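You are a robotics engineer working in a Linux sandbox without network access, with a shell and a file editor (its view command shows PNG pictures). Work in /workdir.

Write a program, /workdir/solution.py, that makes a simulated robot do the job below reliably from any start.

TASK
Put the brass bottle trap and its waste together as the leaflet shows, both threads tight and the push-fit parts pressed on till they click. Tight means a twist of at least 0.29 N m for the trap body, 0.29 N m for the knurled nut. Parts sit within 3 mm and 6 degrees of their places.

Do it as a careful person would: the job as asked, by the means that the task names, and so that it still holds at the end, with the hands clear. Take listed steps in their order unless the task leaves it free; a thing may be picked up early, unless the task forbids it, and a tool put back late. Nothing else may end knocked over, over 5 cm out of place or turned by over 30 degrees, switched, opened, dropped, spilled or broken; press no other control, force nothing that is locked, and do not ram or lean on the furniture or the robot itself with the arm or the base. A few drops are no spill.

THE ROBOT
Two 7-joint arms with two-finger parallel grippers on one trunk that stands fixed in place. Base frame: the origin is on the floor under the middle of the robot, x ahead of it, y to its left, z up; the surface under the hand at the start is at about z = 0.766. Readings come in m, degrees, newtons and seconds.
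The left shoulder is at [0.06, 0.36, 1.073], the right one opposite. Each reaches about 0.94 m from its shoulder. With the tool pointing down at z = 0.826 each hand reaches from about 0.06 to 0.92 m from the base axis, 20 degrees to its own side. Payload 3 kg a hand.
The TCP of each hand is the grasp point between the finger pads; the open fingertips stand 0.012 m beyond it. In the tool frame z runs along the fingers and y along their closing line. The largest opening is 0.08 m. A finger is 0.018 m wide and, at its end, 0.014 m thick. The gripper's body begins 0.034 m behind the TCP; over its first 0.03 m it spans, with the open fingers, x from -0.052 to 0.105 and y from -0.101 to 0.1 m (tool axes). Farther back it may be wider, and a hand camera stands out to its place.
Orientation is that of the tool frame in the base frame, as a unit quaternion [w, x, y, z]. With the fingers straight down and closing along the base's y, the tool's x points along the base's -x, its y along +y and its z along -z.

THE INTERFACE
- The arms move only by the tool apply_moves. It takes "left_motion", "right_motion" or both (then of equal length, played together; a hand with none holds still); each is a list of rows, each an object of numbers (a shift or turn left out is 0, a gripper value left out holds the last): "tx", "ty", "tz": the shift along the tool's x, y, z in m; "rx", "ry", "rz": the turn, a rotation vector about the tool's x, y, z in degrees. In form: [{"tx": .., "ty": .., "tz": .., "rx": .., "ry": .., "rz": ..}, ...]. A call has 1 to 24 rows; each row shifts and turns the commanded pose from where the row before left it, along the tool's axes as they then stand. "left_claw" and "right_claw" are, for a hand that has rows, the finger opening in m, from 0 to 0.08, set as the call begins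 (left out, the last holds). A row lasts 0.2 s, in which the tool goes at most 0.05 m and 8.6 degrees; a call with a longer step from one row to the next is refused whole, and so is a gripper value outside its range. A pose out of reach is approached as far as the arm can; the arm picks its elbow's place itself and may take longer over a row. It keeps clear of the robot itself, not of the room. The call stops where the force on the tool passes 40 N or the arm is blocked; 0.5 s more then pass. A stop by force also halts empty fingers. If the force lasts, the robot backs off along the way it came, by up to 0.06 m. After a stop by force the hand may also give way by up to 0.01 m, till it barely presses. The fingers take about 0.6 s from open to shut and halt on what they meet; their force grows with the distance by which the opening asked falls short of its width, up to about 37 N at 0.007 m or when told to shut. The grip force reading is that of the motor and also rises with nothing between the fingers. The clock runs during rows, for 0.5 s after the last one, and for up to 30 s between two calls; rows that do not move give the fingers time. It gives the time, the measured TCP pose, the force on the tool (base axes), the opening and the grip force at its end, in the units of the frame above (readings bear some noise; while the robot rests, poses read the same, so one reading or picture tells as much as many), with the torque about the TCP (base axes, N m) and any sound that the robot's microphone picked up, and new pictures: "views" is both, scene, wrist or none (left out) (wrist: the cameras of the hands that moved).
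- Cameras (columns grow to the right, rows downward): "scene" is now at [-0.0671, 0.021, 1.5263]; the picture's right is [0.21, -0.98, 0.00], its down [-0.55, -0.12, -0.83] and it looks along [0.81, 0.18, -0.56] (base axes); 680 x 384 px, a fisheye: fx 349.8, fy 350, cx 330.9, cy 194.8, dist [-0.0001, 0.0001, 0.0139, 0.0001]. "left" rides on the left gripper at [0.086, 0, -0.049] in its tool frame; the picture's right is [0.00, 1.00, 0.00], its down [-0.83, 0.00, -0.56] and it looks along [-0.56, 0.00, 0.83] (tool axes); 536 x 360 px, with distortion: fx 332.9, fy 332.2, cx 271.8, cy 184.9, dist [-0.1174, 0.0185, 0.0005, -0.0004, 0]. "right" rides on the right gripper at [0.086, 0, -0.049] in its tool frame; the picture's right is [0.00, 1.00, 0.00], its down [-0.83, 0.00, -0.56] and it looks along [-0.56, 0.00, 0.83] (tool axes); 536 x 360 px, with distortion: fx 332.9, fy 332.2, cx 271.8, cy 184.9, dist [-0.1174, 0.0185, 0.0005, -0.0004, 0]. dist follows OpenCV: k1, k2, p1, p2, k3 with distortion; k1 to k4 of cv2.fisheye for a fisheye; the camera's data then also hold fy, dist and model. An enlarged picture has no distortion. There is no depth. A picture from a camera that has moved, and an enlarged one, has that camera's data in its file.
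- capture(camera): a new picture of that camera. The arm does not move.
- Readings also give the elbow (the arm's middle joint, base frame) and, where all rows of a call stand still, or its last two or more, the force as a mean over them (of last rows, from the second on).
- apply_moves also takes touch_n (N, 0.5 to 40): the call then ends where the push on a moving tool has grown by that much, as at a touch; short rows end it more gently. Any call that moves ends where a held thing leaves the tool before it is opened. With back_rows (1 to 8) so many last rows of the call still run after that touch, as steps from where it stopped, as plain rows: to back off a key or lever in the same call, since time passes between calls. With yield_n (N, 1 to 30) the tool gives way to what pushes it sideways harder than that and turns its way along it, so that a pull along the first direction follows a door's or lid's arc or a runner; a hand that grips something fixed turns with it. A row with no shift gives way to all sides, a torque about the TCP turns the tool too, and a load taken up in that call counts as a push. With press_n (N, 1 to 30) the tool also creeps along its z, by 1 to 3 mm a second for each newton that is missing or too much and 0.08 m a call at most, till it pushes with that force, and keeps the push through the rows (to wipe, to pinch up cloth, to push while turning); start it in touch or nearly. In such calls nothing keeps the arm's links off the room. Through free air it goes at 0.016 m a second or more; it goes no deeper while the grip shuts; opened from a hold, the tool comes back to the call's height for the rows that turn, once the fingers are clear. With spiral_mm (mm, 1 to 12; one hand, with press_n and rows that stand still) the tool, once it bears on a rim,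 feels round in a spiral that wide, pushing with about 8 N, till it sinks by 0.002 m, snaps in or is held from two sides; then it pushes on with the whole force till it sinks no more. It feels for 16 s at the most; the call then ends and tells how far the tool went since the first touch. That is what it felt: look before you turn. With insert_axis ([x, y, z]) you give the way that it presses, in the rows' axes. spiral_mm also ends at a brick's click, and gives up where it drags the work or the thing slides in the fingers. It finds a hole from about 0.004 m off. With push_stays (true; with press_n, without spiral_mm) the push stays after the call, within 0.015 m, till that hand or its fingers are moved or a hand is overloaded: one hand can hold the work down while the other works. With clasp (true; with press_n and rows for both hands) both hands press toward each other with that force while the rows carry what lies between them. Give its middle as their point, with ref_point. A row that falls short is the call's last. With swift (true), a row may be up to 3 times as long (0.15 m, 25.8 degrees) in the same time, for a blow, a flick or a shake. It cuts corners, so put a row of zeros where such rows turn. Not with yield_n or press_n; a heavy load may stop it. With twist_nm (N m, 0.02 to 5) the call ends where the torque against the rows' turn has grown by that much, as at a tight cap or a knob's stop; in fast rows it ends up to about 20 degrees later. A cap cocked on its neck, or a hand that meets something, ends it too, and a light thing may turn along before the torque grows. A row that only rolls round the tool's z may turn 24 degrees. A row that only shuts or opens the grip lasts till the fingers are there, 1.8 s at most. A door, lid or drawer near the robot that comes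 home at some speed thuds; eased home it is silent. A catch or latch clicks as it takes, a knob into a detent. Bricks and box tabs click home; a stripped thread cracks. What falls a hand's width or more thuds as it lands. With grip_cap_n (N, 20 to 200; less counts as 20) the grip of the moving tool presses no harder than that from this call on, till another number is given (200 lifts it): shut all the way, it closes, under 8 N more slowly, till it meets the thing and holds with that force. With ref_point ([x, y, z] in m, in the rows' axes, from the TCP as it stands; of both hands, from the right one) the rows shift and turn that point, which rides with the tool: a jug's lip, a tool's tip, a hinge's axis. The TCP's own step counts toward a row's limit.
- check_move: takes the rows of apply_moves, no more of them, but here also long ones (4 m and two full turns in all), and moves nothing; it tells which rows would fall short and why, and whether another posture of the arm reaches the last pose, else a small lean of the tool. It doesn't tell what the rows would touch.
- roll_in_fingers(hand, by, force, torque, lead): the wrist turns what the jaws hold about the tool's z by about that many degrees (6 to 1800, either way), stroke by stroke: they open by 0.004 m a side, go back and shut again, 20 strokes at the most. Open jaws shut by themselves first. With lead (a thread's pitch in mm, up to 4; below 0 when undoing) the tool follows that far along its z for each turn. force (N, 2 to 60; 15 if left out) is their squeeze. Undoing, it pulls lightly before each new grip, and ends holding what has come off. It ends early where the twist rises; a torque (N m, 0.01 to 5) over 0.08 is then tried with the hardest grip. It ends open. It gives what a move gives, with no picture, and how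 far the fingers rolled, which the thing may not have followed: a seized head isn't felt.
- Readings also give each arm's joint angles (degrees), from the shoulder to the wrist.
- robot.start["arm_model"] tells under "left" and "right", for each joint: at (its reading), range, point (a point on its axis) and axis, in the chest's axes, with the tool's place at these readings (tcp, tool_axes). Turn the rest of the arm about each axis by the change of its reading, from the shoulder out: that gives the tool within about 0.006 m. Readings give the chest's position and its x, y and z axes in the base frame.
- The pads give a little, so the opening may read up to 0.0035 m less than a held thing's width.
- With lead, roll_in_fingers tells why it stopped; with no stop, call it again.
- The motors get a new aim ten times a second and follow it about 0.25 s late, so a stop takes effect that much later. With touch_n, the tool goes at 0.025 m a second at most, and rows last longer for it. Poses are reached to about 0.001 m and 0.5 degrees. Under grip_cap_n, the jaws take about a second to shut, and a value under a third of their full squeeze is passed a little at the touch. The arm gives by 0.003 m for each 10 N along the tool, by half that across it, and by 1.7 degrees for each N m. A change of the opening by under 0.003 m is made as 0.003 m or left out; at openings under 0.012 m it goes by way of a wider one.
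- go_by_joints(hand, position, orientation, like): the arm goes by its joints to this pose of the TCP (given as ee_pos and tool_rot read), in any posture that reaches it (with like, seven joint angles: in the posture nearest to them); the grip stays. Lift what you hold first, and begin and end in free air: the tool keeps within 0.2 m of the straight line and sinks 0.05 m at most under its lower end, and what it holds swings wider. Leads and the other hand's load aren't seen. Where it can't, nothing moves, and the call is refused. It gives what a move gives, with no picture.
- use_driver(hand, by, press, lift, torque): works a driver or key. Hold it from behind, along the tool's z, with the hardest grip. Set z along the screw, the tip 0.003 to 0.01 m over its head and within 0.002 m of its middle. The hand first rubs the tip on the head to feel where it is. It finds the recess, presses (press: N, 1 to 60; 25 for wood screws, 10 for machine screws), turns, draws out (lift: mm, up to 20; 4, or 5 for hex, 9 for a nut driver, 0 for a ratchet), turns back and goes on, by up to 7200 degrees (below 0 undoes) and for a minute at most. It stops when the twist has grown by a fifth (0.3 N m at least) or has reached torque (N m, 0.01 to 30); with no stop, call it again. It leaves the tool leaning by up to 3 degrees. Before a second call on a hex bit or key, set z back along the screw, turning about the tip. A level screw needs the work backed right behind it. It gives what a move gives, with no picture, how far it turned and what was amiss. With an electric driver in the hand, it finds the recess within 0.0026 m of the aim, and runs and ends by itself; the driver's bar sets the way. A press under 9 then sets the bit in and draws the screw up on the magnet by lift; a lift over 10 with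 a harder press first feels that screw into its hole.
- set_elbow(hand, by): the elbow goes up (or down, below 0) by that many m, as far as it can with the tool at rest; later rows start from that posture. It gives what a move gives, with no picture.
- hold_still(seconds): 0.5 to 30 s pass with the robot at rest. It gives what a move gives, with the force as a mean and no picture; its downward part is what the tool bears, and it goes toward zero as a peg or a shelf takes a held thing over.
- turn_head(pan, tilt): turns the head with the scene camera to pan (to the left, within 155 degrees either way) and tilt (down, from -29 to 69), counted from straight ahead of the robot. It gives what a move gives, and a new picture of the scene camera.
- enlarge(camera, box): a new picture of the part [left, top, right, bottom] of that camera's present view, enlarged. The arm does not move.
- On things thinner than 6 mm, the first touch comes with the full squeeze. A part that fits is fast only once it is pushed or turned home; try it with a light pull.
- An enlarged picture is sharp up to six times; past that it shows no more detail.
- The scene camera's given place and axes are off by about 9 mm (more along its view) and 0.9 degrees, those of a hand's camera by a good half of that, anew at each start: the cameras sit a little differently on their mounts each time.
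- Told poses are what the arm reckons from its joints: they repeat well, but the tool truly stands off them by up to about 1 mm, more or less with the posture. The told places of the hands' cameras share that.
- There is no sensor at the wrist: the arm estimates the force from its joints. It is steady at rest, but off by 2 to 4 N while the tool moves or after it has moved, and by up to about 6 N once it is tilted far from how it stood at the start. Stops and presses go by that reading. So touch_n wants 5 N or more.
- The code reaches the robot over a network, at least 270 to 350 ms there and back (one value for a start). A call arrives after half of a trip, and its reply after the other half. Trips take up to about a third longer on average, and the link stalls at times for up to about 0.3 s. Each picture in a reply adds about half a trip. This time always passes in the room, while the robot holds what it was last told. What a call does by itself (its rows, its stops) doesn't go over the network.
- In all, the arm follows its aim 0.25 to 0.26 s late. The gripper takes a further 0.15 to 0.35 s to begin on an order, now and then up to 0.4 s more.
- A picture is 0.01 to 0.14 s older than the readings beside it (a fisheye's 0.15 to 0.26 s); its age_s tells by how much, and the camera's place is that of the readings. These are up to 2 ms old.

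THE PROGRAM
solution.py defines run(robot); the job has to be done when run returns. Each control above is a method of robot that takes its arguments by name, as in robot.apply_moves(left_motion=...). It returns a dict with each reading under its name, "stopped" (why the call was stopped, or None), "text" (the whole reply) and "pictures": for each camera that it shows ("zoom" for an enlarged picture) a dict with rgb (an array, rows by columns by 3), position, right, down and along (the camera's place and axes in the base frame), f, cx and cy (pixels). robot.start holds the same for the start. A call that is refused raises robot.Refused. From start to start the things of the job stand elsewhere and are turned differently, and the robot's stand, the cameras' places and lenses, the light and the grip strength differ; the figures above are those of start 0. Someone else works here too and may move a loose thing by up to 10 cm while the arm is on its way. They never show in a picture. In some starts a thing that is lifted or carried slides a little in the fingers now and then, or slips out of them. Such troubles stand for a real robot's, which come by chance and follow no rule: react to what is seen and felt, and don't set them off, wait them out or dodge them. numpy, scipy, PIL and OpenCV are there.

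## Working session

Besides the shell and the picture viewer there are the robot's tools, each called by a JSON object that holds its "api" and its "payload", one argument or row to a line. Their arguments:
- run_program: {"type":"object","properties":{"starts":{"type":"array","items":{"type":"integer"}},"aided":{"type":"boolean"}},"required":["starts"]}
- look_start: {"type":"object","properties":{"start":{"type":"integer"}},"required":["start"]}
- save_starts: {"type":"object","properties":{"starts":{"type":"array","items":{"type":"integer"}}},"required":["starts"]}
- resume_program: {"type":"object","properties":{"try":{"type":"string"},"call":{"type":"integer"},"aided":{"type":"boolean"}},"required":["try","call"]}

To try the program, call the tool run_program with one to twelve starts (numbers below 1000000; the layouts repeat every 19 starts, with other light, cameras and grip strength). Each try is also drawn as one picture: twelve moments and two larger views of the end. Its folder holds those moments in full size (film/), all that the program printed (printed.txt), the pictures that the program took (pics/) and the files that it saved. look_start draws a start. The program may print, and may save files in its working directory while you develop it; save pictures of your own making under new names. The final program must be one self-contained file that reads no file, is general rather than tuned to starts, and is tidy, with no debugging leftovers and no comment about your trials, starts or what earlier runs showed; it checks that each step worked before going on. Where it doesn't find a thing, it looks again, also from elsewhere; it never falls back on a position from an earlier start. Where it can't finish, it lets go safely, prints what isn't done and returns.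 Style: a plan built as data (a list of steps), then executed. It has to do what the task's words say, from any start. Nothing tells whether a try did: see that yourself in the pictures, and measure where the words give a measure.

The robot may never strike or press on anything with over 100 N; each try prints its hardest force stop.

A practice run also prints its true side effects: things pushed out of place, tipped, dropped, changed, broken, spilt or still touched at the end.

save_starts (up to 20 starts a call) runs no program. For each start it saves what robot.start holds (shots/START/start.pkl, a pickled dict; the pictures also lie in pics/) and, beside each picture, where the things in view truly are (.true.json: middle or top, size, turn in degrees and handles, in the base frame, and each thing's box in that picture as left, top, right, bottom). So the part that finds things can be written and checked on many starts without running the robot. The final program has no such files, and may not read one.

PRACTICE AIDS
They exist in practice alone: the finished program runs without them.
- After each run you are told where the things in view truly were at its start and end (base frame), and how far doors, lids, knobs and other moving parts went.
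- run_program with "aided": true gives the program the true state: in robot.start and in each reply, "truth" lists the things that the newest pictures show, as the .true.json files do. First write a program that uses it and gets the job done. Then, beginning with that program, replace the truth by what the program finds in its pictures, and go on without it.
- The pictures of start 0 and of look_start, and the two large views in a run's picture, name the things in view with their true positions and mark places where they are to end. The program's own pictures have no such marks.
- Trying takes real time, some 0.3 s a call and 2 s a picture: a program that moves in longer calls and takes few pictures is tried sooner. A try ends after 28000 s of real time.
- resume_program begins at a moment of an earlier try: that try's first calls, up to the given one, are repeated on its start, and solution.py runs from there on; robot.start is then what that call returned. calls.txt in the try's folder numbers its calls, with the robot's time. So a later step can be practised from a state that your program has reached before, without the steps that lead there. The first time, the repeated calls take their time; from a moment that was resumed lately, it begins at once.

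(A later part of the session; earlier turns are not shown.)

```bash
cd /workdir; cut -c1-170 runs/016_start10/printed.txt | sed -n 261,366p | grep -v '^back\|^ l\|^   q\|^grip l\|^fine' | cut -c1-200
```

```text
open l 417.1 [0.5863, 0.0766, 0.9175] e [0.3, -0.4, 0.0] [0.2, -0.1, -0.2] F [-1.3, 2.0, -1.4] M [-0.12, 0.05, 0.11] w 0.0699  
TRUTH [('trap body', [0.588, 0.09, 0.88], 74.0, 0, [0.847, 0.913]), ('knurled nut', [0.583, 0.075, 0.915], 149.0, 0, [0.906, 0.925])]
nut12 l 428.7 [0.586, 0.0773, 0.9158] e [0.7, -0.1, 0.6] [0.2, -0.1, -0.3] F [-1.2, 1.9, -1.3] M [-0.49, 0.25, 0.01] w 0.0488  
total 1268.4660668938866
open l 430.1 [0.5859, 0.0773, 0.9158] e [0.6, -0.1, 0.6] [0.2, -0.1, -0.3] F [-1.2, 1.9, -1.7] M [-0.26, 0.14, -0.01] w 0.0698  
TRUTH [('trap body', [0.596, 0.084, 0.88], 36.0, 0, [0.847, 0.913]), ('knurled nut', [0.583, 0.075, 0.915], 49.0, 0, [0.905, 0.924])]
nut13 l 440.0 [0.5849, 0.0765, 0.9162] e [-0.4, -0.9, 1.4] [-0.0, -0.1, -0.3] F [0.0, -0.5, 0.6] M [-0.22, 0.24, -0.19] w 0.0497  
total 1368.7121198636708
open l 441.4 [0.586, 0.0778, 0.9152] e [0.7, 0.4, 0.4] [-0.0, 0.0, -0.5] F [-1.4, 1.3, -1.5] M [-0.19, 0.13, -0.15] w 0.0696  
nut14 l 451.4 [0.5854, 0.077, 0.916] e [0.1, -0.4, 1.6] [0.1, -0.1, -0.2] F [-2.5, 1.0, 3.1] M [-0.31, -0.04, -0.08] w 0.049  
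total 1468.9517012187316
open l 452.9 [0.5864, 0.077, 0.9149] e [1.1, -0.4, 0.5] [0.1, -0.1, -0.2] F [-1.9, 1.3, -0.8] M [-0.19, -0.09, 0.13] w 0.0699  
nut15 l 462.4 [0.5854, 0.0768, 0.9159] e [0.1, -0.6, 1.9] [0.1, -0.1, -0.2] F [-5.8, 2.0, 2.6] M [-0.46, 0.02, -0.02] w 0.0495  
total 1569.1912825737925
open l 464.6 [0.5853, 0.0768, 0.9158] e [0.0, -0.6, 1.8] [0.1, -0.1, -0.2] F [-1.6, 2.1, -2.3] M [-0.37, 0.04, 0.0] w 0.0705  
TRUTH [('trap body', [0.587, 0.059, 0.879], -77.0, 0, [0.846, 0.912]), ('knurled nut', [0.583, 0.075, 0.913], 110.0, 0, [0.903, 0.922])]
nut16 l 474.8 [0.5846, 0.076, 0.9155] e [0.0, 0.0, 0.0] [0.0, 0.0, 0.0] F [-0.5, -2.1, -1.1] M [-0.06, -0.05, -0.05] w 0.0491 row 12 (left hand): the torque grew by the a
total 1665.6328342739873
open l 476.2 [0.5847, 0.0772, 0.9151] e [0.1, 1.2, -0.4] [0.1, 0.1, 0.4] F [-1.0, 0.9, -2.0] M [-0.05, 0.04, -0.13] w 0.0699  
TRUTH [('trap body', [0.581, 0.059, 0.879], -100.0, 0, [0.846, 0.912]), ('knurled nut', [0.583, 0.075, 0.912], 11.0, 0, [0.903, 0.922])]
open l 481.5 [0.5851, 0.0767, 0.9152] e [0.5, 0.7, -0.3] [0.0, 0.1, 0.1] F [-0.4, 1.3, -2.5] M [-0.15, 0.03, -0.13] w 0.0699  
TRUTH [('trap body', [0.58, 0.059, 0.879], -101.0, 0, [0.846, 0.912]), ('knurled nut', [0.583, 0.075, 0.912], 10.0, 0, [0.903, 0.922])]
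gj l 487.3 [0.4, 0.3498, 1.1001] e [0.0, -0.2, 0.1] [0.2, 0.0, 0.0] F [-0.3, 0.4, -0.6] M [0.09, -0.25, -0.17] w 0.0699  
 r 489.7 [0.5833, -0.1156, 0.999] e [0.3, -0.3, -1.0] [-0.1, 0.1, 0.0] F [-1.4, -0.2, 0.5] M [0.01, -0.08, -0.14] w 0.08  
 r 491.4 [0.5338, -0.0512, 0.9985] e [0.8, -0.9, -1.5] [0.0, 0.0, 0.0] F [-0.6, -1.4, -0.6] M [0.06, 0.01, -0.12] w 0.0749  
 r 493.0 [0.5334, -0.0514, 0.8986] e [0.4, -1.1, -1.4] [0.0, 0.0, 0.0] F [-1.2, 0.3, 0.4] M [-0.12, -0.11, 0.05] w 0.0749  
 r 494.6 [0.5341, -0.0515, 0.8392] e [1.1, -1.2, -0.8] [0.0, 0.0, 0.0] F [-1.5, 1.0, -0.6] M [-0.26, -0.17, 0.03] w 0.0749  
down r 496.5 [0.5335, -0.0514, 0.8184] e [0.5, -1.1, -1.6] [0.0, 0.1, -0.0] F [-1.0, 0.6, -0.1] M [-0.13, 0.01, 0.07] w 0.0749  
grip r 498.4 [0.5335, -0.0511, 0.8188] e [0.5, -0.8, -1.2] [-0.1, -0.0, 0.0] F [-1.0, 0.8, -0.1] M [-0.17, 0.01, 0.02] w 0.0566  
lift r 501.0 [0.5339, -0.0513, 1.0693] e [0.9, -1.0, -0.7] [-0.1, 0.1, 0.0] F [0.5, 0.3, -2.2] M [-0.11, 0.08, -0.05] w 0.0566  
 r 502.8 [0.584, 0.0729, 1.0689] e [0.5, -1.0, -1.1] [-0.1, -0.0, 0.0] F [-0.5, -0.6, -1.6] M [-0.03, -0.08, 0.01] w 0.0566  
 r 504.0 [0.584, 0.0728, 1.0501] e [0.5, -1.1, -1.7] [0.0, 0.0, -0.0] F [-0.5, -0.2, -2.5] M [-0.1, 0.0, 0.01] w 0.0566  
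 r 505.8 [0.5845, 0.0727, 1.024] e [1.0, -1.2, -0.8] [0.0, 0.0, -0.0] F [-0.3, -0.6, -3.8] M [0.08, -0.01, 0.0] w 0.0566  
waste r 509.2 [0.5844, 0.0731, 1.0069] e [0.9, -0.8, 0.0] [-0.1, -0.0, 0.0] F [-0.5, -0.4, -1.7] M [-0.06, 0.0, -0.02] w 0.0566 row 13 (right hand): the force on the tool
push r 512.6 [0.5847, 0.0731, 1.0057] e [1.2, -0.8, 0.0] [-0.1, -0.0, 0.0] F [-0.4, -1.0, -3.1] M [-0.04, -0.03, 0.01] w 0.0566 row 13 (right hand): the force on the tool
push r 517.4 [0.585, 0.0746, 1.0004] e [1.5, 0.7, 14.7] [0.5, -0.6, 0.0] F [-3.0, -1.3, 21.3] M [-0.08, 0.0, -0.04] w 0.0566  
open r 519.7 [0.5851, 0.0745, 1.0004] e [1.6, 0.6, 14.7] [0.3, -0.7, 0.0] F [-0.1, -0.4, -0.7] M [-0.01, 0.05, -0.05] w 0.0746  
 r 521.1 [0.5836, 0.073, 1.0558] e [0.1, -0.9, 0.1] [-0.2, -0.2, 0.0] F [-0.9, 0.0, -1.3] M [-0.13, -0.13, -0.04] w 0.0746  
TRUTH [('waste body', [0.584, 0.075, 0.987], -90.0, 0, [0.962, 1.012])]
foot 0.9566
 r 522.9 [0.584, -0.0277, 1.0553] e [0.5, -1.6, -0.4] [-0.0, -0.2, 0.1] F [0.9, 0.5, -0.2] M [-0.11, 0.14, 0.01] w 0.0746  
 r 524.9 [0.5336, -0.1417, 1.0565] e [0.6, -1.4, 0.8] [-0.2, -0.3, 0.2] F [0.0, -0.5, -1.3] M [-0.02, 0.16, 0.0] w 0.0175  
 r 526.7 [0.5337, -0.1412, 0.8812] e [0.7, -0.9, 0.7] [-0.2, -0.3, 0.1] F [-1.0, 0.2, -1.2] M [-0.09, -0.02, -0.05] w 0.0175  
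 r 528.3 [0.5338, -0.1649, 0.8207] e [0.8, -1.0, 0.2] [-0.2, -0.3, 0.2] F [-1.2, 0.0, 0.1] M [-0.18, -0.12, 0.02] w 0.0175  
down r 532.0 [0.5341, -0.1656, 0.7985] e [1.1, -1.7, 0.0] [-0.2, -0.2, 0.2] F [-0.1, 0.9, -0.5] M [-0.13, -0.02, -0.04] w 0.0175 row 14 (right hand): the force on the too
grip r 534.0 [0.5339, -0.1651, 0.7985] e [0.9, -1.2, 0.0] [-0.2, -0.2, 0.2] F [-0.5, 1.2, -0.7] M [-0.12, -0.04, -0.04] w 0.0088  
lift r 536.7 [0.534, -0.1651, 1.0561] e [1.0, -1.2, -0.5] [-0.2, -0.2, 0.2] F [0.1, -0.4, -0.8] M [-0.22, 0.05, -0.03] w 0.0088  
 r 539.1 [0.5848, 0.0485, 1.0566] e [0.9, -1.4, -0.0] [-0.5, -0.2, 0.2] F [-1.2, -0.6, -0.4] M [-0.02, -0.1, 0.0] w 0.0088  
 r 540.3 [0.585, 0.0488, 1.0516] e [1.1, -1.1, 0.0] [-0.2, -0.2, 0.2] F [-0.3, -0.4, -0.8] M [-0.12, 0.06, 0.02] w 0.0088  
 r 542.1 [0.5848, 0.0488, 1.0252] e [0.9, -1.1, 0.6] [-0.1, -0.2, 0.2] F [-1.0, -0.8, 1.7] M [0.09, -0.03, -0.09] w 0.0088  
collar r 544.2 [0.5851, 0.0488, 1.0244] e [1.2, -1.1, 0.0] [-0.0, -0.3, 0.2] F [-0.9, -0.7, 0.5] M [0.02, -0.02, -0.08] w 0.0088 row 6 (right hand): the force on the tool
open r 545.4 [0.5851, 0.0488, 1.0244] e [1.2, -1.1, 0.0] [-0.0, -0.3, 0.2] F [-0.8, -0.5, 0.1] M [0.0, -0.03, -0.1] w 0.0159  
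 r 546.8 [0.5851, 0.0484, 1.0744] e [1.2, -1.5, 0.0] [-0.0, -0.3, 0.2] F [-0.8, -0.8, -0.5] M [0.09, -0.04, -0.08] w 0.0159  
TRUTH [('white seal', [0.584, 0.073, 1.012], -91.0, 7, [1.005, 1.02])]
 r 548.7 [0.5845, -0.0508, 1.0746] e [0.6, -0.7, 0.2] [0.2, -0.3, 0.3] F [-1.9, 0.9, -0.9] M [-0.23, -0.1, -0.05] w 0.0159  
 r 550.5 [0.5334, -0.2309, 1.0746] e [0.4, -0.6, 0.2] [0.2, -0.2, 0.1] F [-0.2, -0.1, -0.8] M [-0.06, 0.04, 0.06] w 0.0723  
 r 552.5 [0.5336, -0.2315, 0.8767] e [0.6, -1.2, 0.2] [0.1, -0.1, 0.0] F [-0.3, 0.5, 1.3] M [-0.26, 0.1, -0.11] w 0.0723  
 r 554.1 [0.5344, -0.2319, 0.8171] e [1.4, -1.6, 0.6] [0.1, -0.1, 0.0] F [0.3, 0.3, 1.0] M [-0.08, 0.14, 0.05] w 0.0723  
down r 555.9 [0.5339, -0.2319, 0.7967] e [0.9, -1.6, 0.2] [0.1, -0.1, 0.0] F [0.3, -0.3, 0.5] M [0.03, 0.17, -0.01] w 0.0723  
grip r 557.8 [0.5337, -0.2314, 0.7966] e [0.7, -1.1, 0.1] [-0.0, -0.1, 0.1] F [0.4, -0.5, 0.4] M [0.09, 0.18, -0.01] w 0.0566  
lift r 560.5 [0.5335, -0.2321, 1.0618] e [0.5, -1.8, 0.2] [0.0, 0.0, 0.0] F [-0.7, -1.3, -2.7] M [0.1, 0.09, -0.03] w 0.0566  
 r 563.5 [0.5846, 0.0728, 1.0624] e [0.9, -0.8, 0.8] [-0.0, -0.1, -0.0] F [-1.0, -0.3, -1.2] M [-0.15, -0.1, -0.02] w 0.0566  
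 r 564.7 [0.5847, 0.0725, 1.0585] e [1.0, -1.1, 0.3] [-0.0, -0.1, -0.0] F [-1.5, -0.3, -1.2] M [-0.18, -0.15, 0.03] w 0.0566  
 r 566.5 [0.5847, 0.0727, 1.0318] e [1.0, -0.9, 0.6] [-0.0, -0.1, 0.1] F [-0.8, -1.0, -0.5] M [-0.12, -0.04, 0.14] w 0.0566  
flange r 570.6 [0.5849, 0.0728, 1.0232] e [1.2, -0.8, 0.0] [0.2, -0.2, 0.0] F [-1.3, 0.7, 0.1] M [-0.16, -0.12, 0.02] w 0.0566 row 16 (right hand): the force on the tool 
push r 575.4 [0.5851, 0.0742, 1.0187] e [1.4, 0.6, 15.5] [0.2, -1.0, 0.1] F [-2.3, 0.2, 24.8] M [-0.33, 0.0, -0.03] w 0.0566  ['heard: snap']
open r 578.1 [0.585, 0.0741, 1.0187] e [1.3, 0.5, 15.5] [0.2, -0.9, 0.1] F [-0.4, 0.3, 0.2] M [-0.3, 0.05, 0.0] w 0.0725  
 r 579.5 [0.5845, 0.0721, 1.0529] e [0.8, -1.5, -0.3] [-0.2, 0.0, 0.1] F [-1.3, 0.3, -0.5] M [-0.22, 0.01, -0.08] w 0.0725  
TRUTH [('waste flange', [0.584, 0.075, 1.009], -90.0, 0, [1.0, 1.018])]
 r 581.3 [0.5839, -0.0273, 1.0532] e [0.2, -0.9, -0.0] [-0.1, -0.1, 0.2] F [-0.7, 0.6, -0.4] M [-0.23, -0.13, -0.12] w 0.0725  
 r 582.8 [0.6191, -0.0419, 1.0527] e [1.1, -1.6, -0.5] [-0.2, 0.0, 0.1] F [-1.3, 0.1, -1.8] M [-0.11, -0.1, -0.04] w 0.0355  
 r 584.6 [0.6189, -0.042, 0.8879] e [0.9, -1.7, -0.1] [-0.2, 0.0, 0.1] F [-0.7, 0.4, 0.1] M [-0.08, 0.0, -0.11] w 0.0355  
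 r 586.3 [0.62, -0.0425, 0.8279] e [2.0, -2.2, -0.1] [-0.0, 0.1, -0.1] F [-0.4, -3.1, 1.0] M [0.13, -0.1, -0.05] w 0.0355  
down r 587.6 [0.6199, -0.0423, 0.8264] e [1.9, -2.0, 0.0] [0.3, 0.2, -0.2] F [-0.7, -0.8, -1.0] M [-0.1, -0.21, -0.12] w 0.0355 row 3 (right hand): the force on the tool 
grip r 589.0 [0.62, -0.0426, 0.8266] e [2.0, -2.3, 0.2] [0.0, -0.1, -0.3] F [0.8, -2.0, 0.0] M [0.03, -0.04, -0.17] w 0.0  
lift r 591.6 [0.6186, -0.0415, 1.0763] e [0.6, -1.2, -0.3] [-0.1, -0.1, 0.1] F [0.3, -0.3, -1.7] M [-0.17, 0.13, 0.05] w 0.0  
TRUTH [('hair catcher', [0.618, -0.04, 0.793], -90.0, 0, [0.775, 0.811])]
lost hair catcher
```

```bash
cd /workdir; for s in 0 7; do echo == $s; grep -v '^ [lr]' runs/016_start$s/printed.txt | cut -c1-190 | tail -n 52; done
```

```text
== 0
B [0.583 0.125] ['stopped', 'text', 'clock', 'left_ee_pos', 'left_tool_rot', 'left_wrist_force', 'left_moment', 'left_gripper_width', 'left_grip_force', 'left_joint angles', 'left_elbow', 'r
rim l 28.7 [0.5828, 0.1246, 0.8702] e [-0.2, -0.1, 0.0] [0.0, 0.0, -0.0] F [0.7, -0.5, 1.2] M [0.06, 0.15, 0.07] w 0.0296 row 11 (left hand): the force on the tool changed by as much as was 
down l 40.0 [0.5287, 0.2358, 0.7983] e [0.7, -0.3, 0.0] [0.0, 0.0, 0.0] F [1.1, -0.5, 0.2] M [0.08, 0.1, 0.08] w 0.0155 row 14 (left hand): the force on the tool changed by as much as was as
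grip l 42.6 [0.5287, 0.2358, 0.7983] e [0.7, -0.3, 0.0] [-0.1, -0.0, 0.0] F [1.0, -0.6, 0.1] M [0.08, 0.08, 0.09] w 0.0049  
lift l 44.3 [0.5279, 0.2359, 0.9047] e [-0.1, -0.2, -0.3] [0.0, 0.1, -0.1] F [1.7, -2.0, -1.9] M [0.22, 0.2, -0.02] w 0.0049  
neck l 52.3 [0.5842, 0.1004, 0.8701] e [0.5, -0.4, 0.0] [-0.1, -0.0, 0.0] F [-0.2, -1.8, 1.0] M [0.21, -0.09, 0.03] w 0.0049 row 11 (left hand): the force on the tool changed by as much as w
open l 54.2 [0.5842, 0.1004, 0.8701] e [0.5, -0.4, 0.0] [-0.1, -0.0, 0.0] F [0.1, -1.7, 0.9] M [0.17, -0.07, 0.03] w 0.0139  
TRUTH [('black seal', [0.583, 0.125, 0.851], -92.0, 14, [0.839, 0.862])]
down l 62.7 [0.6834, 0.2894, 0.8532] e [0.4, 0.2, 0.0] [-0.1, -0.0, 0.2] F [-0.4, 1.2, 0.7] M [-0.12, -0.04, -0.03] w 0.0604 row 4 (left hand): the force on the tool changed by as much as wa
grip l 64.1 [0.6833, 0.2893, 0.8532] e [0.3, 0.1, 0.0] [0.0, 0.1, 0.2] F [0.1, 0.6, 0.5] M [-0.08, -0.01, -0.03] w 0.0  
lift l 65.7 [0.6828, 0.2891, 0.9542] e [-0.2, -0.1, -0.8] [0.0, 0.0, 0.2] F [0.9, -1.5, -0.4] M [0.14, -0.02, 0.02] w 0.0  
TRUTH [('trap body', [0.664, 0.25, 0.808], -91.0, 0, [0.775, 0.841])]
lost trap body
== 7
B [0.583 0.025] ['stopped', 'text', 'clock', 'left_ee_pos', 'left_tool_rot', 'left_wrist_force', 'left_moment', 'left_gripper_width', 'left_grip_force', 'left_joint angles', 'left_elbow', 'r
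rim l 28.5 [0.5831, 0.025, 0.8703] e [0.1, 0.3, 0.0] [-0.0, 0.1, 0.1] F [-0.5, -0.1, 0.0] M [0.01, 0.0, -0.02] w 0.0304 row 13 (left hand): the force on the tool changed by as much as was as
down l 40.8 [0.5282, 0.1359, 0.7982] e [0.2, -0.2, 0.0] [0.0, 0.0, 0.1] F [-0.6, 0.8, 0.4] M [-0.1, 0.1, 0.03] w 0.0164 row 14 (left hand): the force on the tool changed by as much as was as
grip l 43.2 [0.5282, 0.1359, 0.7983] e [0.2, -0.2, 0.1] [0.0, 0.0, 0.1] F [-0.8, 0.7, 0.3] M [-0.12, 0.09, 0.01] w 0.0048  
lift l 44.8 [0.5278, 0.1365, 0.9052] e [-0.2, 0.4, 0.2] [0.1, 0.1, 0.1] F [-1.0, 0.2, 0.0] M [0.01, 0.03, -0.17] w 0.0048  
neck l 53.4 [0.5832, 0.0004, 0.8703] e [0.0, -0.5, 0.0] [-0.0, 0.1, 0.1] F [-2.0, -0.8, 0.4] M [0.08, -0.05, 0.18] w 0.0048 row 12 (left hand): the force on the tool changed by as much as wa
open l 54.9 [0.5833, 0.0015, 0.8704] e [0.1, 0.6, 0.1] [-0.0, 0.1, 0.1] F [-1.9, -1.1, 0.0] M [0.06, -0.12, 0.05] w 0.014  
TRUTH [('black seal', [0.583, 0.025, 0.843], -90.0, 0, [0.841, 0.846])]
down l 63.9 [0.6831, 0.1896, 0.8411] e [0.1, 0.4, -0.4] [0.2, -0.0, -0.0] F [-0.8, -0.9, 1.0] M [0.1, -0.07, 0.07] w 0.0596  
grip l 65.8 [0.6831, 0.1899, 0.8412] e [0.1, 0.7, -0.3] [0.0, 0.0, 0.0] F [-0.8, -0.7, 0.9] M [0.05, -0.11, 0.03] w 0.04  
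lift l 67.7 [0.6825, 0.1898, 0.9549] e [-0.5, 0.6, -0.1] [0.1, -0.0, -0.0] F [-0.2, 0.2, -3.4] M [0.07, -0.06, -0.01] w 0.04  
touch l 79.3 [0.5829, 0.025, 0.9183] e [-0.2, -0.4, 0.0] [0.1, -0.1, 0.0] F [0.1, -1.1, -1.7] M [0.03, 0.06, 0.04] w 0.04 row 14 (left hand): the force on the tool changed by as much as was 
turn0 l 80.6 [0.5829, 0.025, 0.9182] e [-0.4, -0.3, -0.0] [0.1, -0.1, 0.2] F [-0.4, -2.7, -2.5] M [-0.04, 0.01, 0.06] w 0.04  
total 119.8418985247648
TRUTH [('trap body', [0.569, 0.033, 0.885], 150.0, 0, [0.852, 0.918])]
grip l 88.2 [0.583, 0.0249, 0.9183] e [0.0, 0.2, 0.1] [0.2, -0.1, -0.1] F [-0.8, 0.3, 0.8] M [-0.14, 0.27, -0.09] w 0.0408  
turn1 l 94.3 [0.5829, 0.025, 0.9169] e [-0.1, 0.3, -0.3] [0.0, 0.0, 0.1] F [-0.1, 0.0, 0.2] M [0.11, -0.1, 0.11] w 0.0408  
total 359.74125192889
TRUTH [('trap body', [0.584, 0.009, 0.884], -86.0, 0, [0.851, 0.917])]
grip l 102.1 [0.5829, 0.025, 0.918] e [-0.1, 0.3, 0.8] [0.1, -0.1, -0.0] F [-1.3, 0.2, 0.5] M [0.06, -0.01, -0.19] w 0.0404  
turn2 l 112.5 [0.5827, 0.0245, 0.9168] e [-0.3, -0.2, 0.6] [0.1, -0.1, -0.2] F [-1.1, -0.2, 1.6] M [0.04, 0.04, -0.08] w 0.04  
total 599.8962284447261
TRUTH [('trap body', [0.596, 0.034, 0.882], 37.0, 0, [0.849, 0.915])]
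grip l 120.5 [0.5827, 0.0255, 0.9185] e [-0.3, 0.8, 2.3] [-0.1, -0.2, -0.0] F [-1.1, 0.1, 0.2] M [0.02, -0.05, -0.04] w 0.0408  
turn3 l 126.2 [0.5825, 0.0246, 0.9172] e [-0.5, -0.1, 2.0] [-0.2, 0.0, -0.3] F [1.0, -2.2, -0.1] M [-0.05, 0.17, -0.01] w 0.0408  
total 840.1506441063389
TRUTH [('trap body', [0.569, 0.031, 0.881], 156.0, 0, [0.848, 0.914])]
grip l 133.9 [0.583, 0.0251, 0.9186] e [0.0, 0.4, 3.4] [0.0, 0.3, -0.0] F [-0.3, -0.5, -0.2] M [0.01, 0.09, -0.04] w 0.0408  
turn4 l 140.3 [0.583, 0.0248, 0.9173] e [0.0, 0.1, 3.1] [0.2, -0.0, -0.1] F [0.3, -0.4, 0.1] M [-0.14, 0.0, -0.16] w 0.0408  
total 1080.248536349127
TRUTH [('trap body', [0.585, 0.009, 0.88], -83.0, 0, [0.847, 0.913])]
grip l 148.6 [0.583, 0.0248, 0.9185] e [0.0, 0.1, 4.3] [-0.1, -0.1, 0.1] F [-1.1, 0.4, -0.4] M [-0.16, 0.22, -0.13] w 0.04  
turn5 l 152.9 [0.5829, 0.0249, 0.9179] e [0.0, 0.0, 0.0] [0.0, 0.0, 0.0] F [0.1, 0.6, -0.3] M [-0.2, 0.11, -0.18] w 0.04 row 12 (left hand): the torque grew by the amount asked; the commande
total 1187.1500907759144
TRUTH [('trap body', [0.567, 0.028, 0.879], 170.0, 0, [0.846, 0.912])]
open l 155.0 [0.5829, 0.0249, 0.9179] e [0.0, 0.0, 0.0] [-0.0, 0.0, 0.1] F [-0.3, 0.8, -0.3] M [-0.14, 0.04, -0.13] w 0.05  
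grip l 157.0 [0.5829, 0.0249, 0.9179] e [0.0, 0.0, 0.0] [-0.0, 0.0, 0.1] F [-0.2, 0.7, -0.3] M [-0.14, 0.04, -0.14] w 0.04  
fine l 158.4 [0.5829, 0.0249, 0.9179] e [-0.0, -0.0, 0.0] [0.0, -0.0, 0.7] F [-0.7, 0.4, -0.2] M [-0.18, -0.06, 0.08] w 0.04  
fine l 159.9 [0.5829, 0.0249, 0.9179] e [-0.0, -0.0, 0.0] [0.0, -0.0, 0.6] F [-0.8, -0.1, -0.2] M [-0.05, 0.0, 0.19] w 0.04  
fine l 161.4 [0.5829, 0.0249, 0.9179] e [-0.0, -0.0, 0.0] [0.0, -0.0, 0.7] F [-0.9, -0.1, -0.2] M [-0.06, 0.03, 0.25] w 0.04  
open l 162.7 [0.5829, 0.0249, 0.9179] e [-0.0, -0.0, 0.0] [0.0, -0.0, 0.2] F [-0.6, -0.1, -0.3] M [-0.11, -0.03, -0.02] w 0.05  
TRUTH [('trap body', [0.568, 0.029, 0.879], 167.0, 0, [0.846, 0.912])]
down l 174.2 [0.7564, 0.1354, 0.9206] e [-0.1, 0.4, -0.0] [-0.1, -0.1, 0.3] F [1.3, -0.6, -0.2] M [0.02, 0.46, -0.09] w 0.05 row 3 (left hand): the force on the tool changed by as much as wa
grip l 176.1 [0.7565, 0.1355, 0.9209] e [0.0, 0.5, 0.3] [-0.1, -0.1, 0.3] F [1.5, -0.7, -0.4] M [0.03, 0.44, -0.1] w 0.0  
lift l 177.8 [0.7586, 0.1347, 1.0358] e [0.6, -0.0, 0.8] [-0.1, 0.1, 0.3] F [-0.1, -1.4, -0.9] M [0.11, 0.17, -0.29] w 0.0  
TRUTH [('inlet tube', [0.758, 0.135, 0.83], -90.0, 0, [0.775, 0.885])]
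lost inlet tube
```

```bash
cd /workdir; grep -n 'nut16' runs/016_start10/printed.txt | cut -c1-50; sed -n '/^nut16/,/^gj/p' runs/016_start10/printed.txt | cut -c1-190; echo; grep -v '^ [lr]\|^back\|^   q' runs/016_start3/printed.txt | cut -c1-175 | sed -n 18,95p; cat runs/016_start10/calls.txt | sed -n '215,300p' | cut -c1-100 | grep -n go_by
```

```text
301:nut16 l 474.8 [0.5846, 0.076, 0.9155] e [0.0, 
nut16 l 474.8 [0.5846, 0.076, 0.9155] e [0.0, 0.0, 0.0] [0.0, 0.0, 0.0] F [-0.5, -2.1, -1.1] M [-0.06, -0.05, -0.05] w 0.0491 row 12 (left hand): the torque grew by the amount asked; the com
total 1665.6328342739873
open l 476.2 [0.5847, 0.0772, 0.9151] e [0.1, 1.2, -0.4] [0.1, 0.1, 0.4] F [-1.0, 0.9, -2.0] M [-0.05, 0.04, -0.13] w 0.0699  
TRUTH [('trap body', [0.581, 0.059, 0.879], -100.0, 0, [0.846, 0.912]), ('knurled nut', [0.583, 0.075, 0.912], 11.0, 0, [0.903, 0.922])]
grip l 478.7 [0.5849, 0.0769, 0.9151] e [0.3, 0.9, -0.4] [0.0, 0.0, 0.6] F [-1.4, 1.0, -2.3] M [-0.02, -0.06, -0.09] w 0.0489  
fine l 480.1 [0.5849, 0.0769, 0.9151] e [0.3, 0.9, -0.4] [-0.0, 0.1, 1.3] F [-3.0, 2.0, -1.9] M [0.01, -0.06, 0.36] w 0.0489  
open l 481.5 [0.5851, 0.0767, 0.9152] e [0.5, 0.7, -0.3] [0.0, 0.1, 0.1] F [-0.4, 1.3, -2.5] M [-0.15, 0.03, -0.13] w 0.0699  
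TRUTH [('trap body', [0.58, 0.059, 0.879], -101.0, 0, [0.846, 0.912]), ('knurled nut', [0.583, 0.075, 0.912], 10.0, 0, [0.903, 0.922])]
 l 484.0 [0.5843, 0.0761, 1.0256] e [-0.3, 0.1, 0.1] [0.1, 0.0, 0.3] F [-0.2, 1.4, -1.9] M [-0.12, 0.18, -0.13] w 0.0699  
gj l 487.3 [0.4, 0.3498, 1.1001] e [0.0, -0.2, 0.1] [0.2, 0.0, 0.0] F [-0.3, 0.4, -0.6] M [0.09, -0.25, -0.17] w 0.0699  

total 360.3519449742292
TRUTH [('trap body', [0.583, -0.041, 0.883], -90.0, 0, [0.85, 0.916])]
grip l 98.2 [0.5834, -0.0252, 0.9188] e [0.4, 0.1, 1.4] [0.1, -0.1, -0.0] F [-0.4, 1.5, 0.7] M [-0.05, -0.27, 0.06] w 0.0407  
turn2 l 103.8 [0.5833, -0.0253, 0.9176] e [0.3, 0.0, 1.2] [0.3, -0.2, 0.0] F [0.1, 1.9, -0.4] M [0.17, -0.13, -0.08] w 0.0407  
total 600.3502643177486
TRUTH [('trap body', [0.597, -0.017, 0.881], 31.0, 0, [0.848, 0.914])]
grip l 110.6 [0.5836, -0.0258, 0.9188] e [0.6, -0.5, 2.4] [0.0, 0.0, 0.3] F [3.9, -1.1, -0.7] M [0.06, -0.06, -0.12] w 0.04  
turn3 l 119.0 [0.5834, -0.0249, 0.9174] e [0.4, 0.4, 2.0] [0.0, -0.3, 0.1] F [2.5, 1.5, 0.2] M [0.06, -0.25, -0.01] w 0.04  
total 840.2493547218093
TRUTH [('trap body', [0.569, -0.018, 0.88], 150.0, 0, [0.847, 0.913])]
grip l 126.1 [0.5835, -0.0258, 0.9189] e [0.5, -0.5, 3.5] [0.0, -0.2, -0.1] F [3.9, -1.4, 0.4] M [0.14, -0.06, 0.01] w 0.0403  
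turn4 l 131.6 [0.5832, -0.0262, 0.918] e [0.0, 0.0, 0.0] [0.0, 0.0, 0.0] F [-0.2, -1.8, -0.1] M [-0.08, -0.12, 0.09] w 0.0403 row 24 (left hand): the torque grew by the amount
total 1061.4449283242918
TRUTH [('trap body', [0.591, -0.039, 0.879], -60.0, 0, [0.846, 0.912])]
open l 133.5 [0.5833, -0.0256, 0.9179] e [0.1, 0.6, -0.1] [0.0, 0.0, 0.0] F [0.0, -0.1, -0.3] M [0.02, -0.07, 0.02] w 0.0503  
grip l 135.4 [0.5831, -0.0257, 0.9179] e [-0.1, 0.5, -0.1] [0.0, 0.0, 0.0] F [-0.2, -0.1, -0.3] M [-0.01, -0.11, 0.02] w 0.0403  
fine l 136.9 [0.5831, -0.0257, 0.9179] e [-0.1, 0.5, -0.1] [-0.0, 0.0, 0.6] F [-0.3, -0.2, 0.1] M [-0.01, -0.14, 0.22] w 0.0403  
fine l 138.3 [0.5831, -0.0257, 0.9179] e [-0.1, 0.5, -0.1] [-0.0, 0.0, 0.4] F [0.0, 0.2, 0.1] M [-0.06, -0.25, 0.22] w 0.0403  
fine l 139.7 [0.5831, -0.0257, 0.9179] e [-0.0, 0.5, -0.1] [-0.0, 0.0, 0.7] F [0.0, -0.1, 0.0] M [-0.1, -0.1, 0.2] w 0.0403  
fine l 141.1 [0.5831, -0.0258, 0.9179] e [-0.0, 0.4, -0.1] [-0.0, -0.2, 0.5] F [-0.5, 0.6, 0.4] M [-0.1, -0.33, 0.18] w 0.04  
fine l 142.6 [0.5831, -0.0258, 0.9179] e [0.0, 0.4, -0.1] [0.1, -0.1, 0.5] F [0.1, 0.6, 0.6] M [-0.21, -0.27, 0.25] w 0.04  
fine l 144.0 [0.583, -0.0258, 0.9178] e [-0.1, 0.4, -0.2] [0.1, -0.1, 0.9] F [-0.1, 0.4, 0.7] M [-0.15, -0.34, 0.29] w 0.04  
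fine l 145.4 [0.583, -0.0257, 0.9178] e [-0.0, 0.5, -0.2] [-0.0, -0.2, 1.0] F [0.3, 0.5, 0.7] M [-0.25, -0.25, 0.26] w 0.04  
fine l 146.8 [0.583, -0.0257, 0.9178] e [-0.0, 0.5, -0.2] [0.1, -0.1, 0.9] F [0.1, 0.3, 0.1] M [-0.15, -0.25, 0.4] w 0.04  
open l 148.2 [0.583, -0.0257, 0.9178] e [-0.0, 0.5, -0.2] [0.1, -0.1, 0.4] F [0.2, 0.4, 0.0] M [-0.18, -0.19, -0.08] w 0.05  
TRUTH [('trap body', [0.589, -0.04, 0.879], -67.0, 0, [0.846, 0.912])]
down l 163.9 [0.7576, 0.0862, 0.8685] e [-0.4, 1.5, 0.0] [0.0, 0.0, 0.3] F [-0.6, -1.3, -0.1] M [0.14, -0.25, 0.08] w 0.05 row 5 (left hand): the force on the tool changed by 
grip l 165.8 [0.7576, 0.086, 0.8686] e [-0.4, 1.3, 0.1] [0.0, -0.1, 0.3] F [-0.7, -1.4, 0.1] M [0.1, -0.27, 0.08] w 0.0314  
lift l 167.8 [0.7575, 0.0864, 1.0345] e [-0.5, 1.7, -0.5] [-0.0, 0.2, 0.3] F [0.0, -2.0, -2.9] M [0.18, -0.29, -0.1] w 0.0314  
tube l 179.1 [0.5824, -0.0237, 0.9617] e [-0.2, 0.3, 0.0] [-0.1, 0.1, 0.3] F [-0.1, -2.0, -0.1] M [-0.12, -0.15, 0.03] w 0.0314 row 24 (left hand): the force on the tool chang
tube push l 183.2 [0.5819, -0.0236, 0.9618] e [-0.7, 0.4, 0.0] [-0.4, -0.4, 0.2] F [-0.5, -1.0, -0.1] M [0.04, 0.03, -0.03] w 0.0314 row 16 (left hand): the force on the tool 
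open l 184.6 [0.582, -0.0229, 0.9615] e [-0.6, 1.1, -0.3] [0.1, -0.1, 0.2] F [0.8, -0.7, -1.2] M [-0.03, -0.14, -0.09] w 0.0503  
TRUTH [('inlet tube', [0.583, -0.025, 0.923], -90.0, 0, [0.868, 0.978])]
down l 195.0 [0.6056, 0.1208, 0.7984] e [0.6, 1.1, 2.9] [-0.5, -0.5, 0.3] F [0.1, -1.2, 1.0] M [0.2, -0.21, -0.01] w 0.0503  ['the left forearm leant on something, up to 20 N'
grip l 196.9 [0.6056, 0.1208, 0.7993] e [0.6, 1.1, 3.8] [-0.1, -0.5, 0.3] F [2.1, -1.2, 6.9] M [0.14, -0.42, -0.14] w 0.0381  ['the left forearm leant on something, up to 21 N
lift l 199.4 [0.6037, 0.1209, 1.025] e [-1.3, 1.2, 0.0] [-0.1, -0.0, 0.2] F [0.1, 0.1, -0.6] M [-0.12, -0.18, -0.21] w 0.0381  ['the left forearm leant on something, up to 6 N
blue l 206.5 [0.5835, -0.023, 0.994] e [-0.1, 1.2, 0.0] [-0.2, -0.5, 0.2] F [-0.4, 0.5, 1.8] M [-0.09, -0.2, -0.09] w 0.0381 row 6 (left hand): the force on the tool changed b
open l 207.7 [0.5833, -0.0235, 0.9937] e [-0.3, 0.7, -0.3] [0.1, -0.1, 0.2] F [0.6, 0.4, 0.1] M [0.01, -0.11, -0.08] w 0.0522  
TRUTH [('inlet tube', [0.583, -0.025, 0.923], -90.0, 0, [0.868, 0.978]), ('blue washer', [0.581, -0.022, 0.976], -99.0, 34, [0.958, 0.994])]
down r 221.9 [0.6203, -0.2149, 0.79] e [0.3, 0.4, -0.5] [0.0, 0.1, 0.0] F [-1.2, 0.7, -1.0] M [-0.08, -0.18, 0.07] w 0.0651  
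grip r 223.9 [0.6204, -0.215, 0.7901] e [0.4, 0.3, -0.4] [0.0, 0.0, 0.0] F [-0.8, 0.7, -1.0] M [-0.07, -0.17, 0.07] w 0.0488  
lift r 226.3 [0.6201, -0.2156, 1.0292] e [0.1, -0.3, -0.8] [0.0, 0.1, 0.0] F [-0.2, 0.0, -4.4] M [0.22, 0.09, 0.0] w 0.0488  
nut r 234.6 [0.5838, -0.0242, 0.984] e [0.4, 0.8, 0.0] [0.0, 0.1, 0.0] F [-1.9, 0.1, -0.8] M [0.04, -0.08, -0.11] w 0.0488 row 10 (right hand): the force on the tool changed b
open r 236.0 [0.5839, -0.025, 0.9839] e [0.5, 0.0, -0.1] [0.0, 0.1, 0.0] F [-2.0, 0.9, -0.6] M [-0.05, -0.16, -0.09] w 0.0648  
TRUTH [('blue washer', [0.581, -0.022, 0.976], -101.0, 35, [0.957, 0.994]), ('knurled nut', [0.581, -0.024, 0.978], -90.0, 1, [0.967, 0.988])]
gj l 244.7 [0.5854, -0.0226, 1.0305] e [0.1, -0.0, 0.5] [0.1, 0.1, -0.1] F [1.5, -0.6, 0.5] M [-0.05, -0.14, -0.06] w 0.0799  
side l 249.8 [0.5855, -0.0224, 0.9201] e [0.2, 0.2, -0.9] [0.1, -0.1, -0.0] F [1.3, -0.2, 0.8] M [0.19, -0.19, 0.02] w 0.0699  
TRUTH [('trap body', [0.589, -0.04, 0.879], -67.0, 0, [0.846, 0.912]), ('knurled nut', [0.581, -0.038, 0.969], -153.0, 60, [0.935, 1.003])]
grip l 256.4 [0.5803, -0.0233, 0.9202] e [0.4, 0.2, -0.8] [-0.2, -0.2, -0.1] F [-0.8, -3.4, -0.8] M [-0.08, -0.31, -0.12] w 0.0403  
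nut0 l 257.5 [0.5795, -0.023, 0.9203] e [0.0, 0.0, 0.0] [0.0, 0.0, 0.0] F [-0.4, -2.1, 0.1] M [0.13, -0.22, -0.18] w 0.0403 row 2 (left hand): the torque grew by the amount as
total 0.8949639270826317
open l 258.9 [0.5807, -0.023, 0.9202] e [1.2, 0.0, -0.1] [0.0, 0.2, 0.0] F [0.8, -1.0, 0.0] M [-0.01, -0.09, 0.01] w 0.0703  
TRUTH [('trap body', [0.589, -0.04, 0.879], -69.0, 0, [0.846, 0.912]), ('knurled nut', [0.581, -0.038, 0.969], -154.0, 60, [0.935, 1.003])]
grip l 261.6 [0.5804, -0.0235, 0.9203] e [0.9, -0.5, 0.0] [0.0, 0.2, 0.0] F [0.7, -0.9, 0.2] M [-0.02, -0.16, 0.06] w 0.0403  
fine l 263.0 [0.5806, -0.0235, 0.9203] e [1.0, -0.6, 0.0] [0.0, 0.1, 1.1] F [1.1, -2.4, 0.3] M [-0.02, -0.1, 0.65] w 0.0403  
open l 264.4 [0.5807, -0.0232, 0.9202] e [1.1, -0.3, -0.1] [-0.0, 0.1, -0.1] F [1.1, -0.9, 0.2] M [-0.01, -0.13, 0.02] w 0.0707  
TRUTH [('trap body', [0.589, -0.04, 0.879], -69.0, 0, [0.846, 0.912]), ('knurled nut', [0.581, -0.038, 0.969], -154.0, 60, [0.935, 1.003])]
gj l 268.8 [0.5983, 0.0137, 1.0085] e [198.3, -336.3, -91.5] [-68.4, 22.8, 119.9] F [-0.4, -0.7, 4.2] M [-0.31, 0.06, -0.09] w 0.0703 ft hand): the force on the tool passed it
down r 278.9 [0.535, -0.1499, 0.8199] e [2.0, 0.4, -0.1] [0.0, 0.1, 0.0] F [-1.4, 0.7, -0.8] M [-0.14, -0.1, 0.09] w 0.0747  
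grip r 280.8 [0.5347, -0.1499, 0.8197] e [1.7, 0.4, -0.3] [0.0, 0.1, 0.0] F [-0.7, 0.7, -0.5] M [-0.11, -0.08, 0.04] w 0.0566  
lift r 283.4 [0.5345, -0.1501, 1.0699] e [1.5, 0.2, -0.1] [0.0, 0.1, 0.0] F [-0.1, 0.7, -4.7] M [0.01, 0.04, 0.0] w 0.0566  
waste r 291.8 [0.5831, -0.0293, 1.0339] e [0.8, 0.2, 0.0] [0.5, -0.2, 0.1] F [-1.1, -0.1, -1.4] M [-0.08, -0.32, -0.05] w 0.0566 row 6 (right hand): the force on the tool chan
push r 295.0 [0.5832, -0.0287, 1.0328] e [0.9, 0.8, 0.0] [0.6, -0.5, 0.2] F [-0.9, 0.3, -0.3] M [-0.06, -0.18, 0.04] w 0.0566 row 12 (right hand): the force on the tool change
push r 299.3 [0.5834, -0.0296, 1.0319] e [1.1, -0.1, 0.0] [0.4, -0.6, -0.0] F [-0.2, -0.7, -1.0] M [0.09, -0.01, -0.07] w 0.0566 row 17 (right hand): the force on the tool cha
open r 300.6 [0.5834, -0.0316, 1.0321] e [1.1, -2.1, 0.2] [-0.1, -0.1, -0.3] F [-0.3, -5.2, 2.6] M [0.18, -0.02, 0.02] w 0.0747  
TRUTH [('waste body', [0.553, -0.2, 0.8], 52.0, 77, [0.755, 0.845])]
foot 0.9872000000000001
down r 315.0 [0.5318, -0.263, 0.7982] e [-1.2, 0.9, 0.0] [-0.0, 0.1, -0.2] F [-1.5, 0.8, 0.8] M [0.05, -0.2, 0.12] w 0.0181 row 14 (right hand): the force on the tool changed 
grip r 316.6 [0.5316, -0.2638, 0.7981] e [-1.4, 0.1, -0.1] [-0.0, 0.1, -0.2] F [-0.7, 1.4, 0.5] M [0.07, -0.14, 0.16] w 0.0089  
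lift r 319.6 [0.5323, -0.2638, 1.0872] e [-0.7, 0.1, 0.0] [-0.0, 0.1, -0.2] F [0.1, 0.6, -0.3] M [-0.19, 0.08, 0.0] w 0.0089  
collar r 328.3 [0.5812, -0.0486, 1.0455] e [-0.4, 0.2, -0.1] [-0.0, 0.1, -0.2] F [-0.8, 1.0, -0.6] M [-0.12, -0.21, 0.04] w 0.0089  
open r 329.7 [0.5812, -0.0486, 1.0456] e [-0.4, 0.2, -0.0] [-0.0, 0.1, -0.2] F [-0.7, 1.0, -0.4] M [-0.14, -0.21, 0.04] w 0.0159  
TRUTH [('white seal', [0.579, -0.024, 0.986], -94.0, 11, [0.975, 0.997])]
down r 341.1 [0.5316, -0.3293, 0.7964] e [-1.4, 1.0, -0.1] [0.1, 0.0, 0.0] F [-0.9, -0.6, 0.9] M [0.05, -0.17, 0.0] w 0.0722  
grip r 343.1 [0.5314, -0.3292, 0.7966] e [-1.6, 1.1, 0.1] [0.1, 0.0, 0.0] F [-0.6, -0.3, 0.6] M [0.06, -0.04, -0.03] w 0.0566  
lift r 345.9 [0.5324, -0.3291, 1.0916] e [-0.6, 1.2, -0.6] [0.1, 0.1, 0.0] F [0.6, 0.3, -2.5] M [0.04, 0.15, 0.04] w 0.0566  
flange r 355.3 [0.585, -0.0177, 1.0707] e [0.0, 0.0, 0.0] [0.0, 0.0, 0.0] F [-5.1, 0.4, 1.0] M [0.07, -0.31, 0.39] w 0.0566 row 12 (left hand): the force on the tool passed it
push r 360.1 [0.5879, -0.0156, 1.0607] e [2.9, 2.1, 10.0] [2.9, -1.3, 0.2] F [-3.3, -0.7, 18.6] M [1.51, -0.37, 0.22] w 0.0566  
51:265 487.3 s go_by_joints
```

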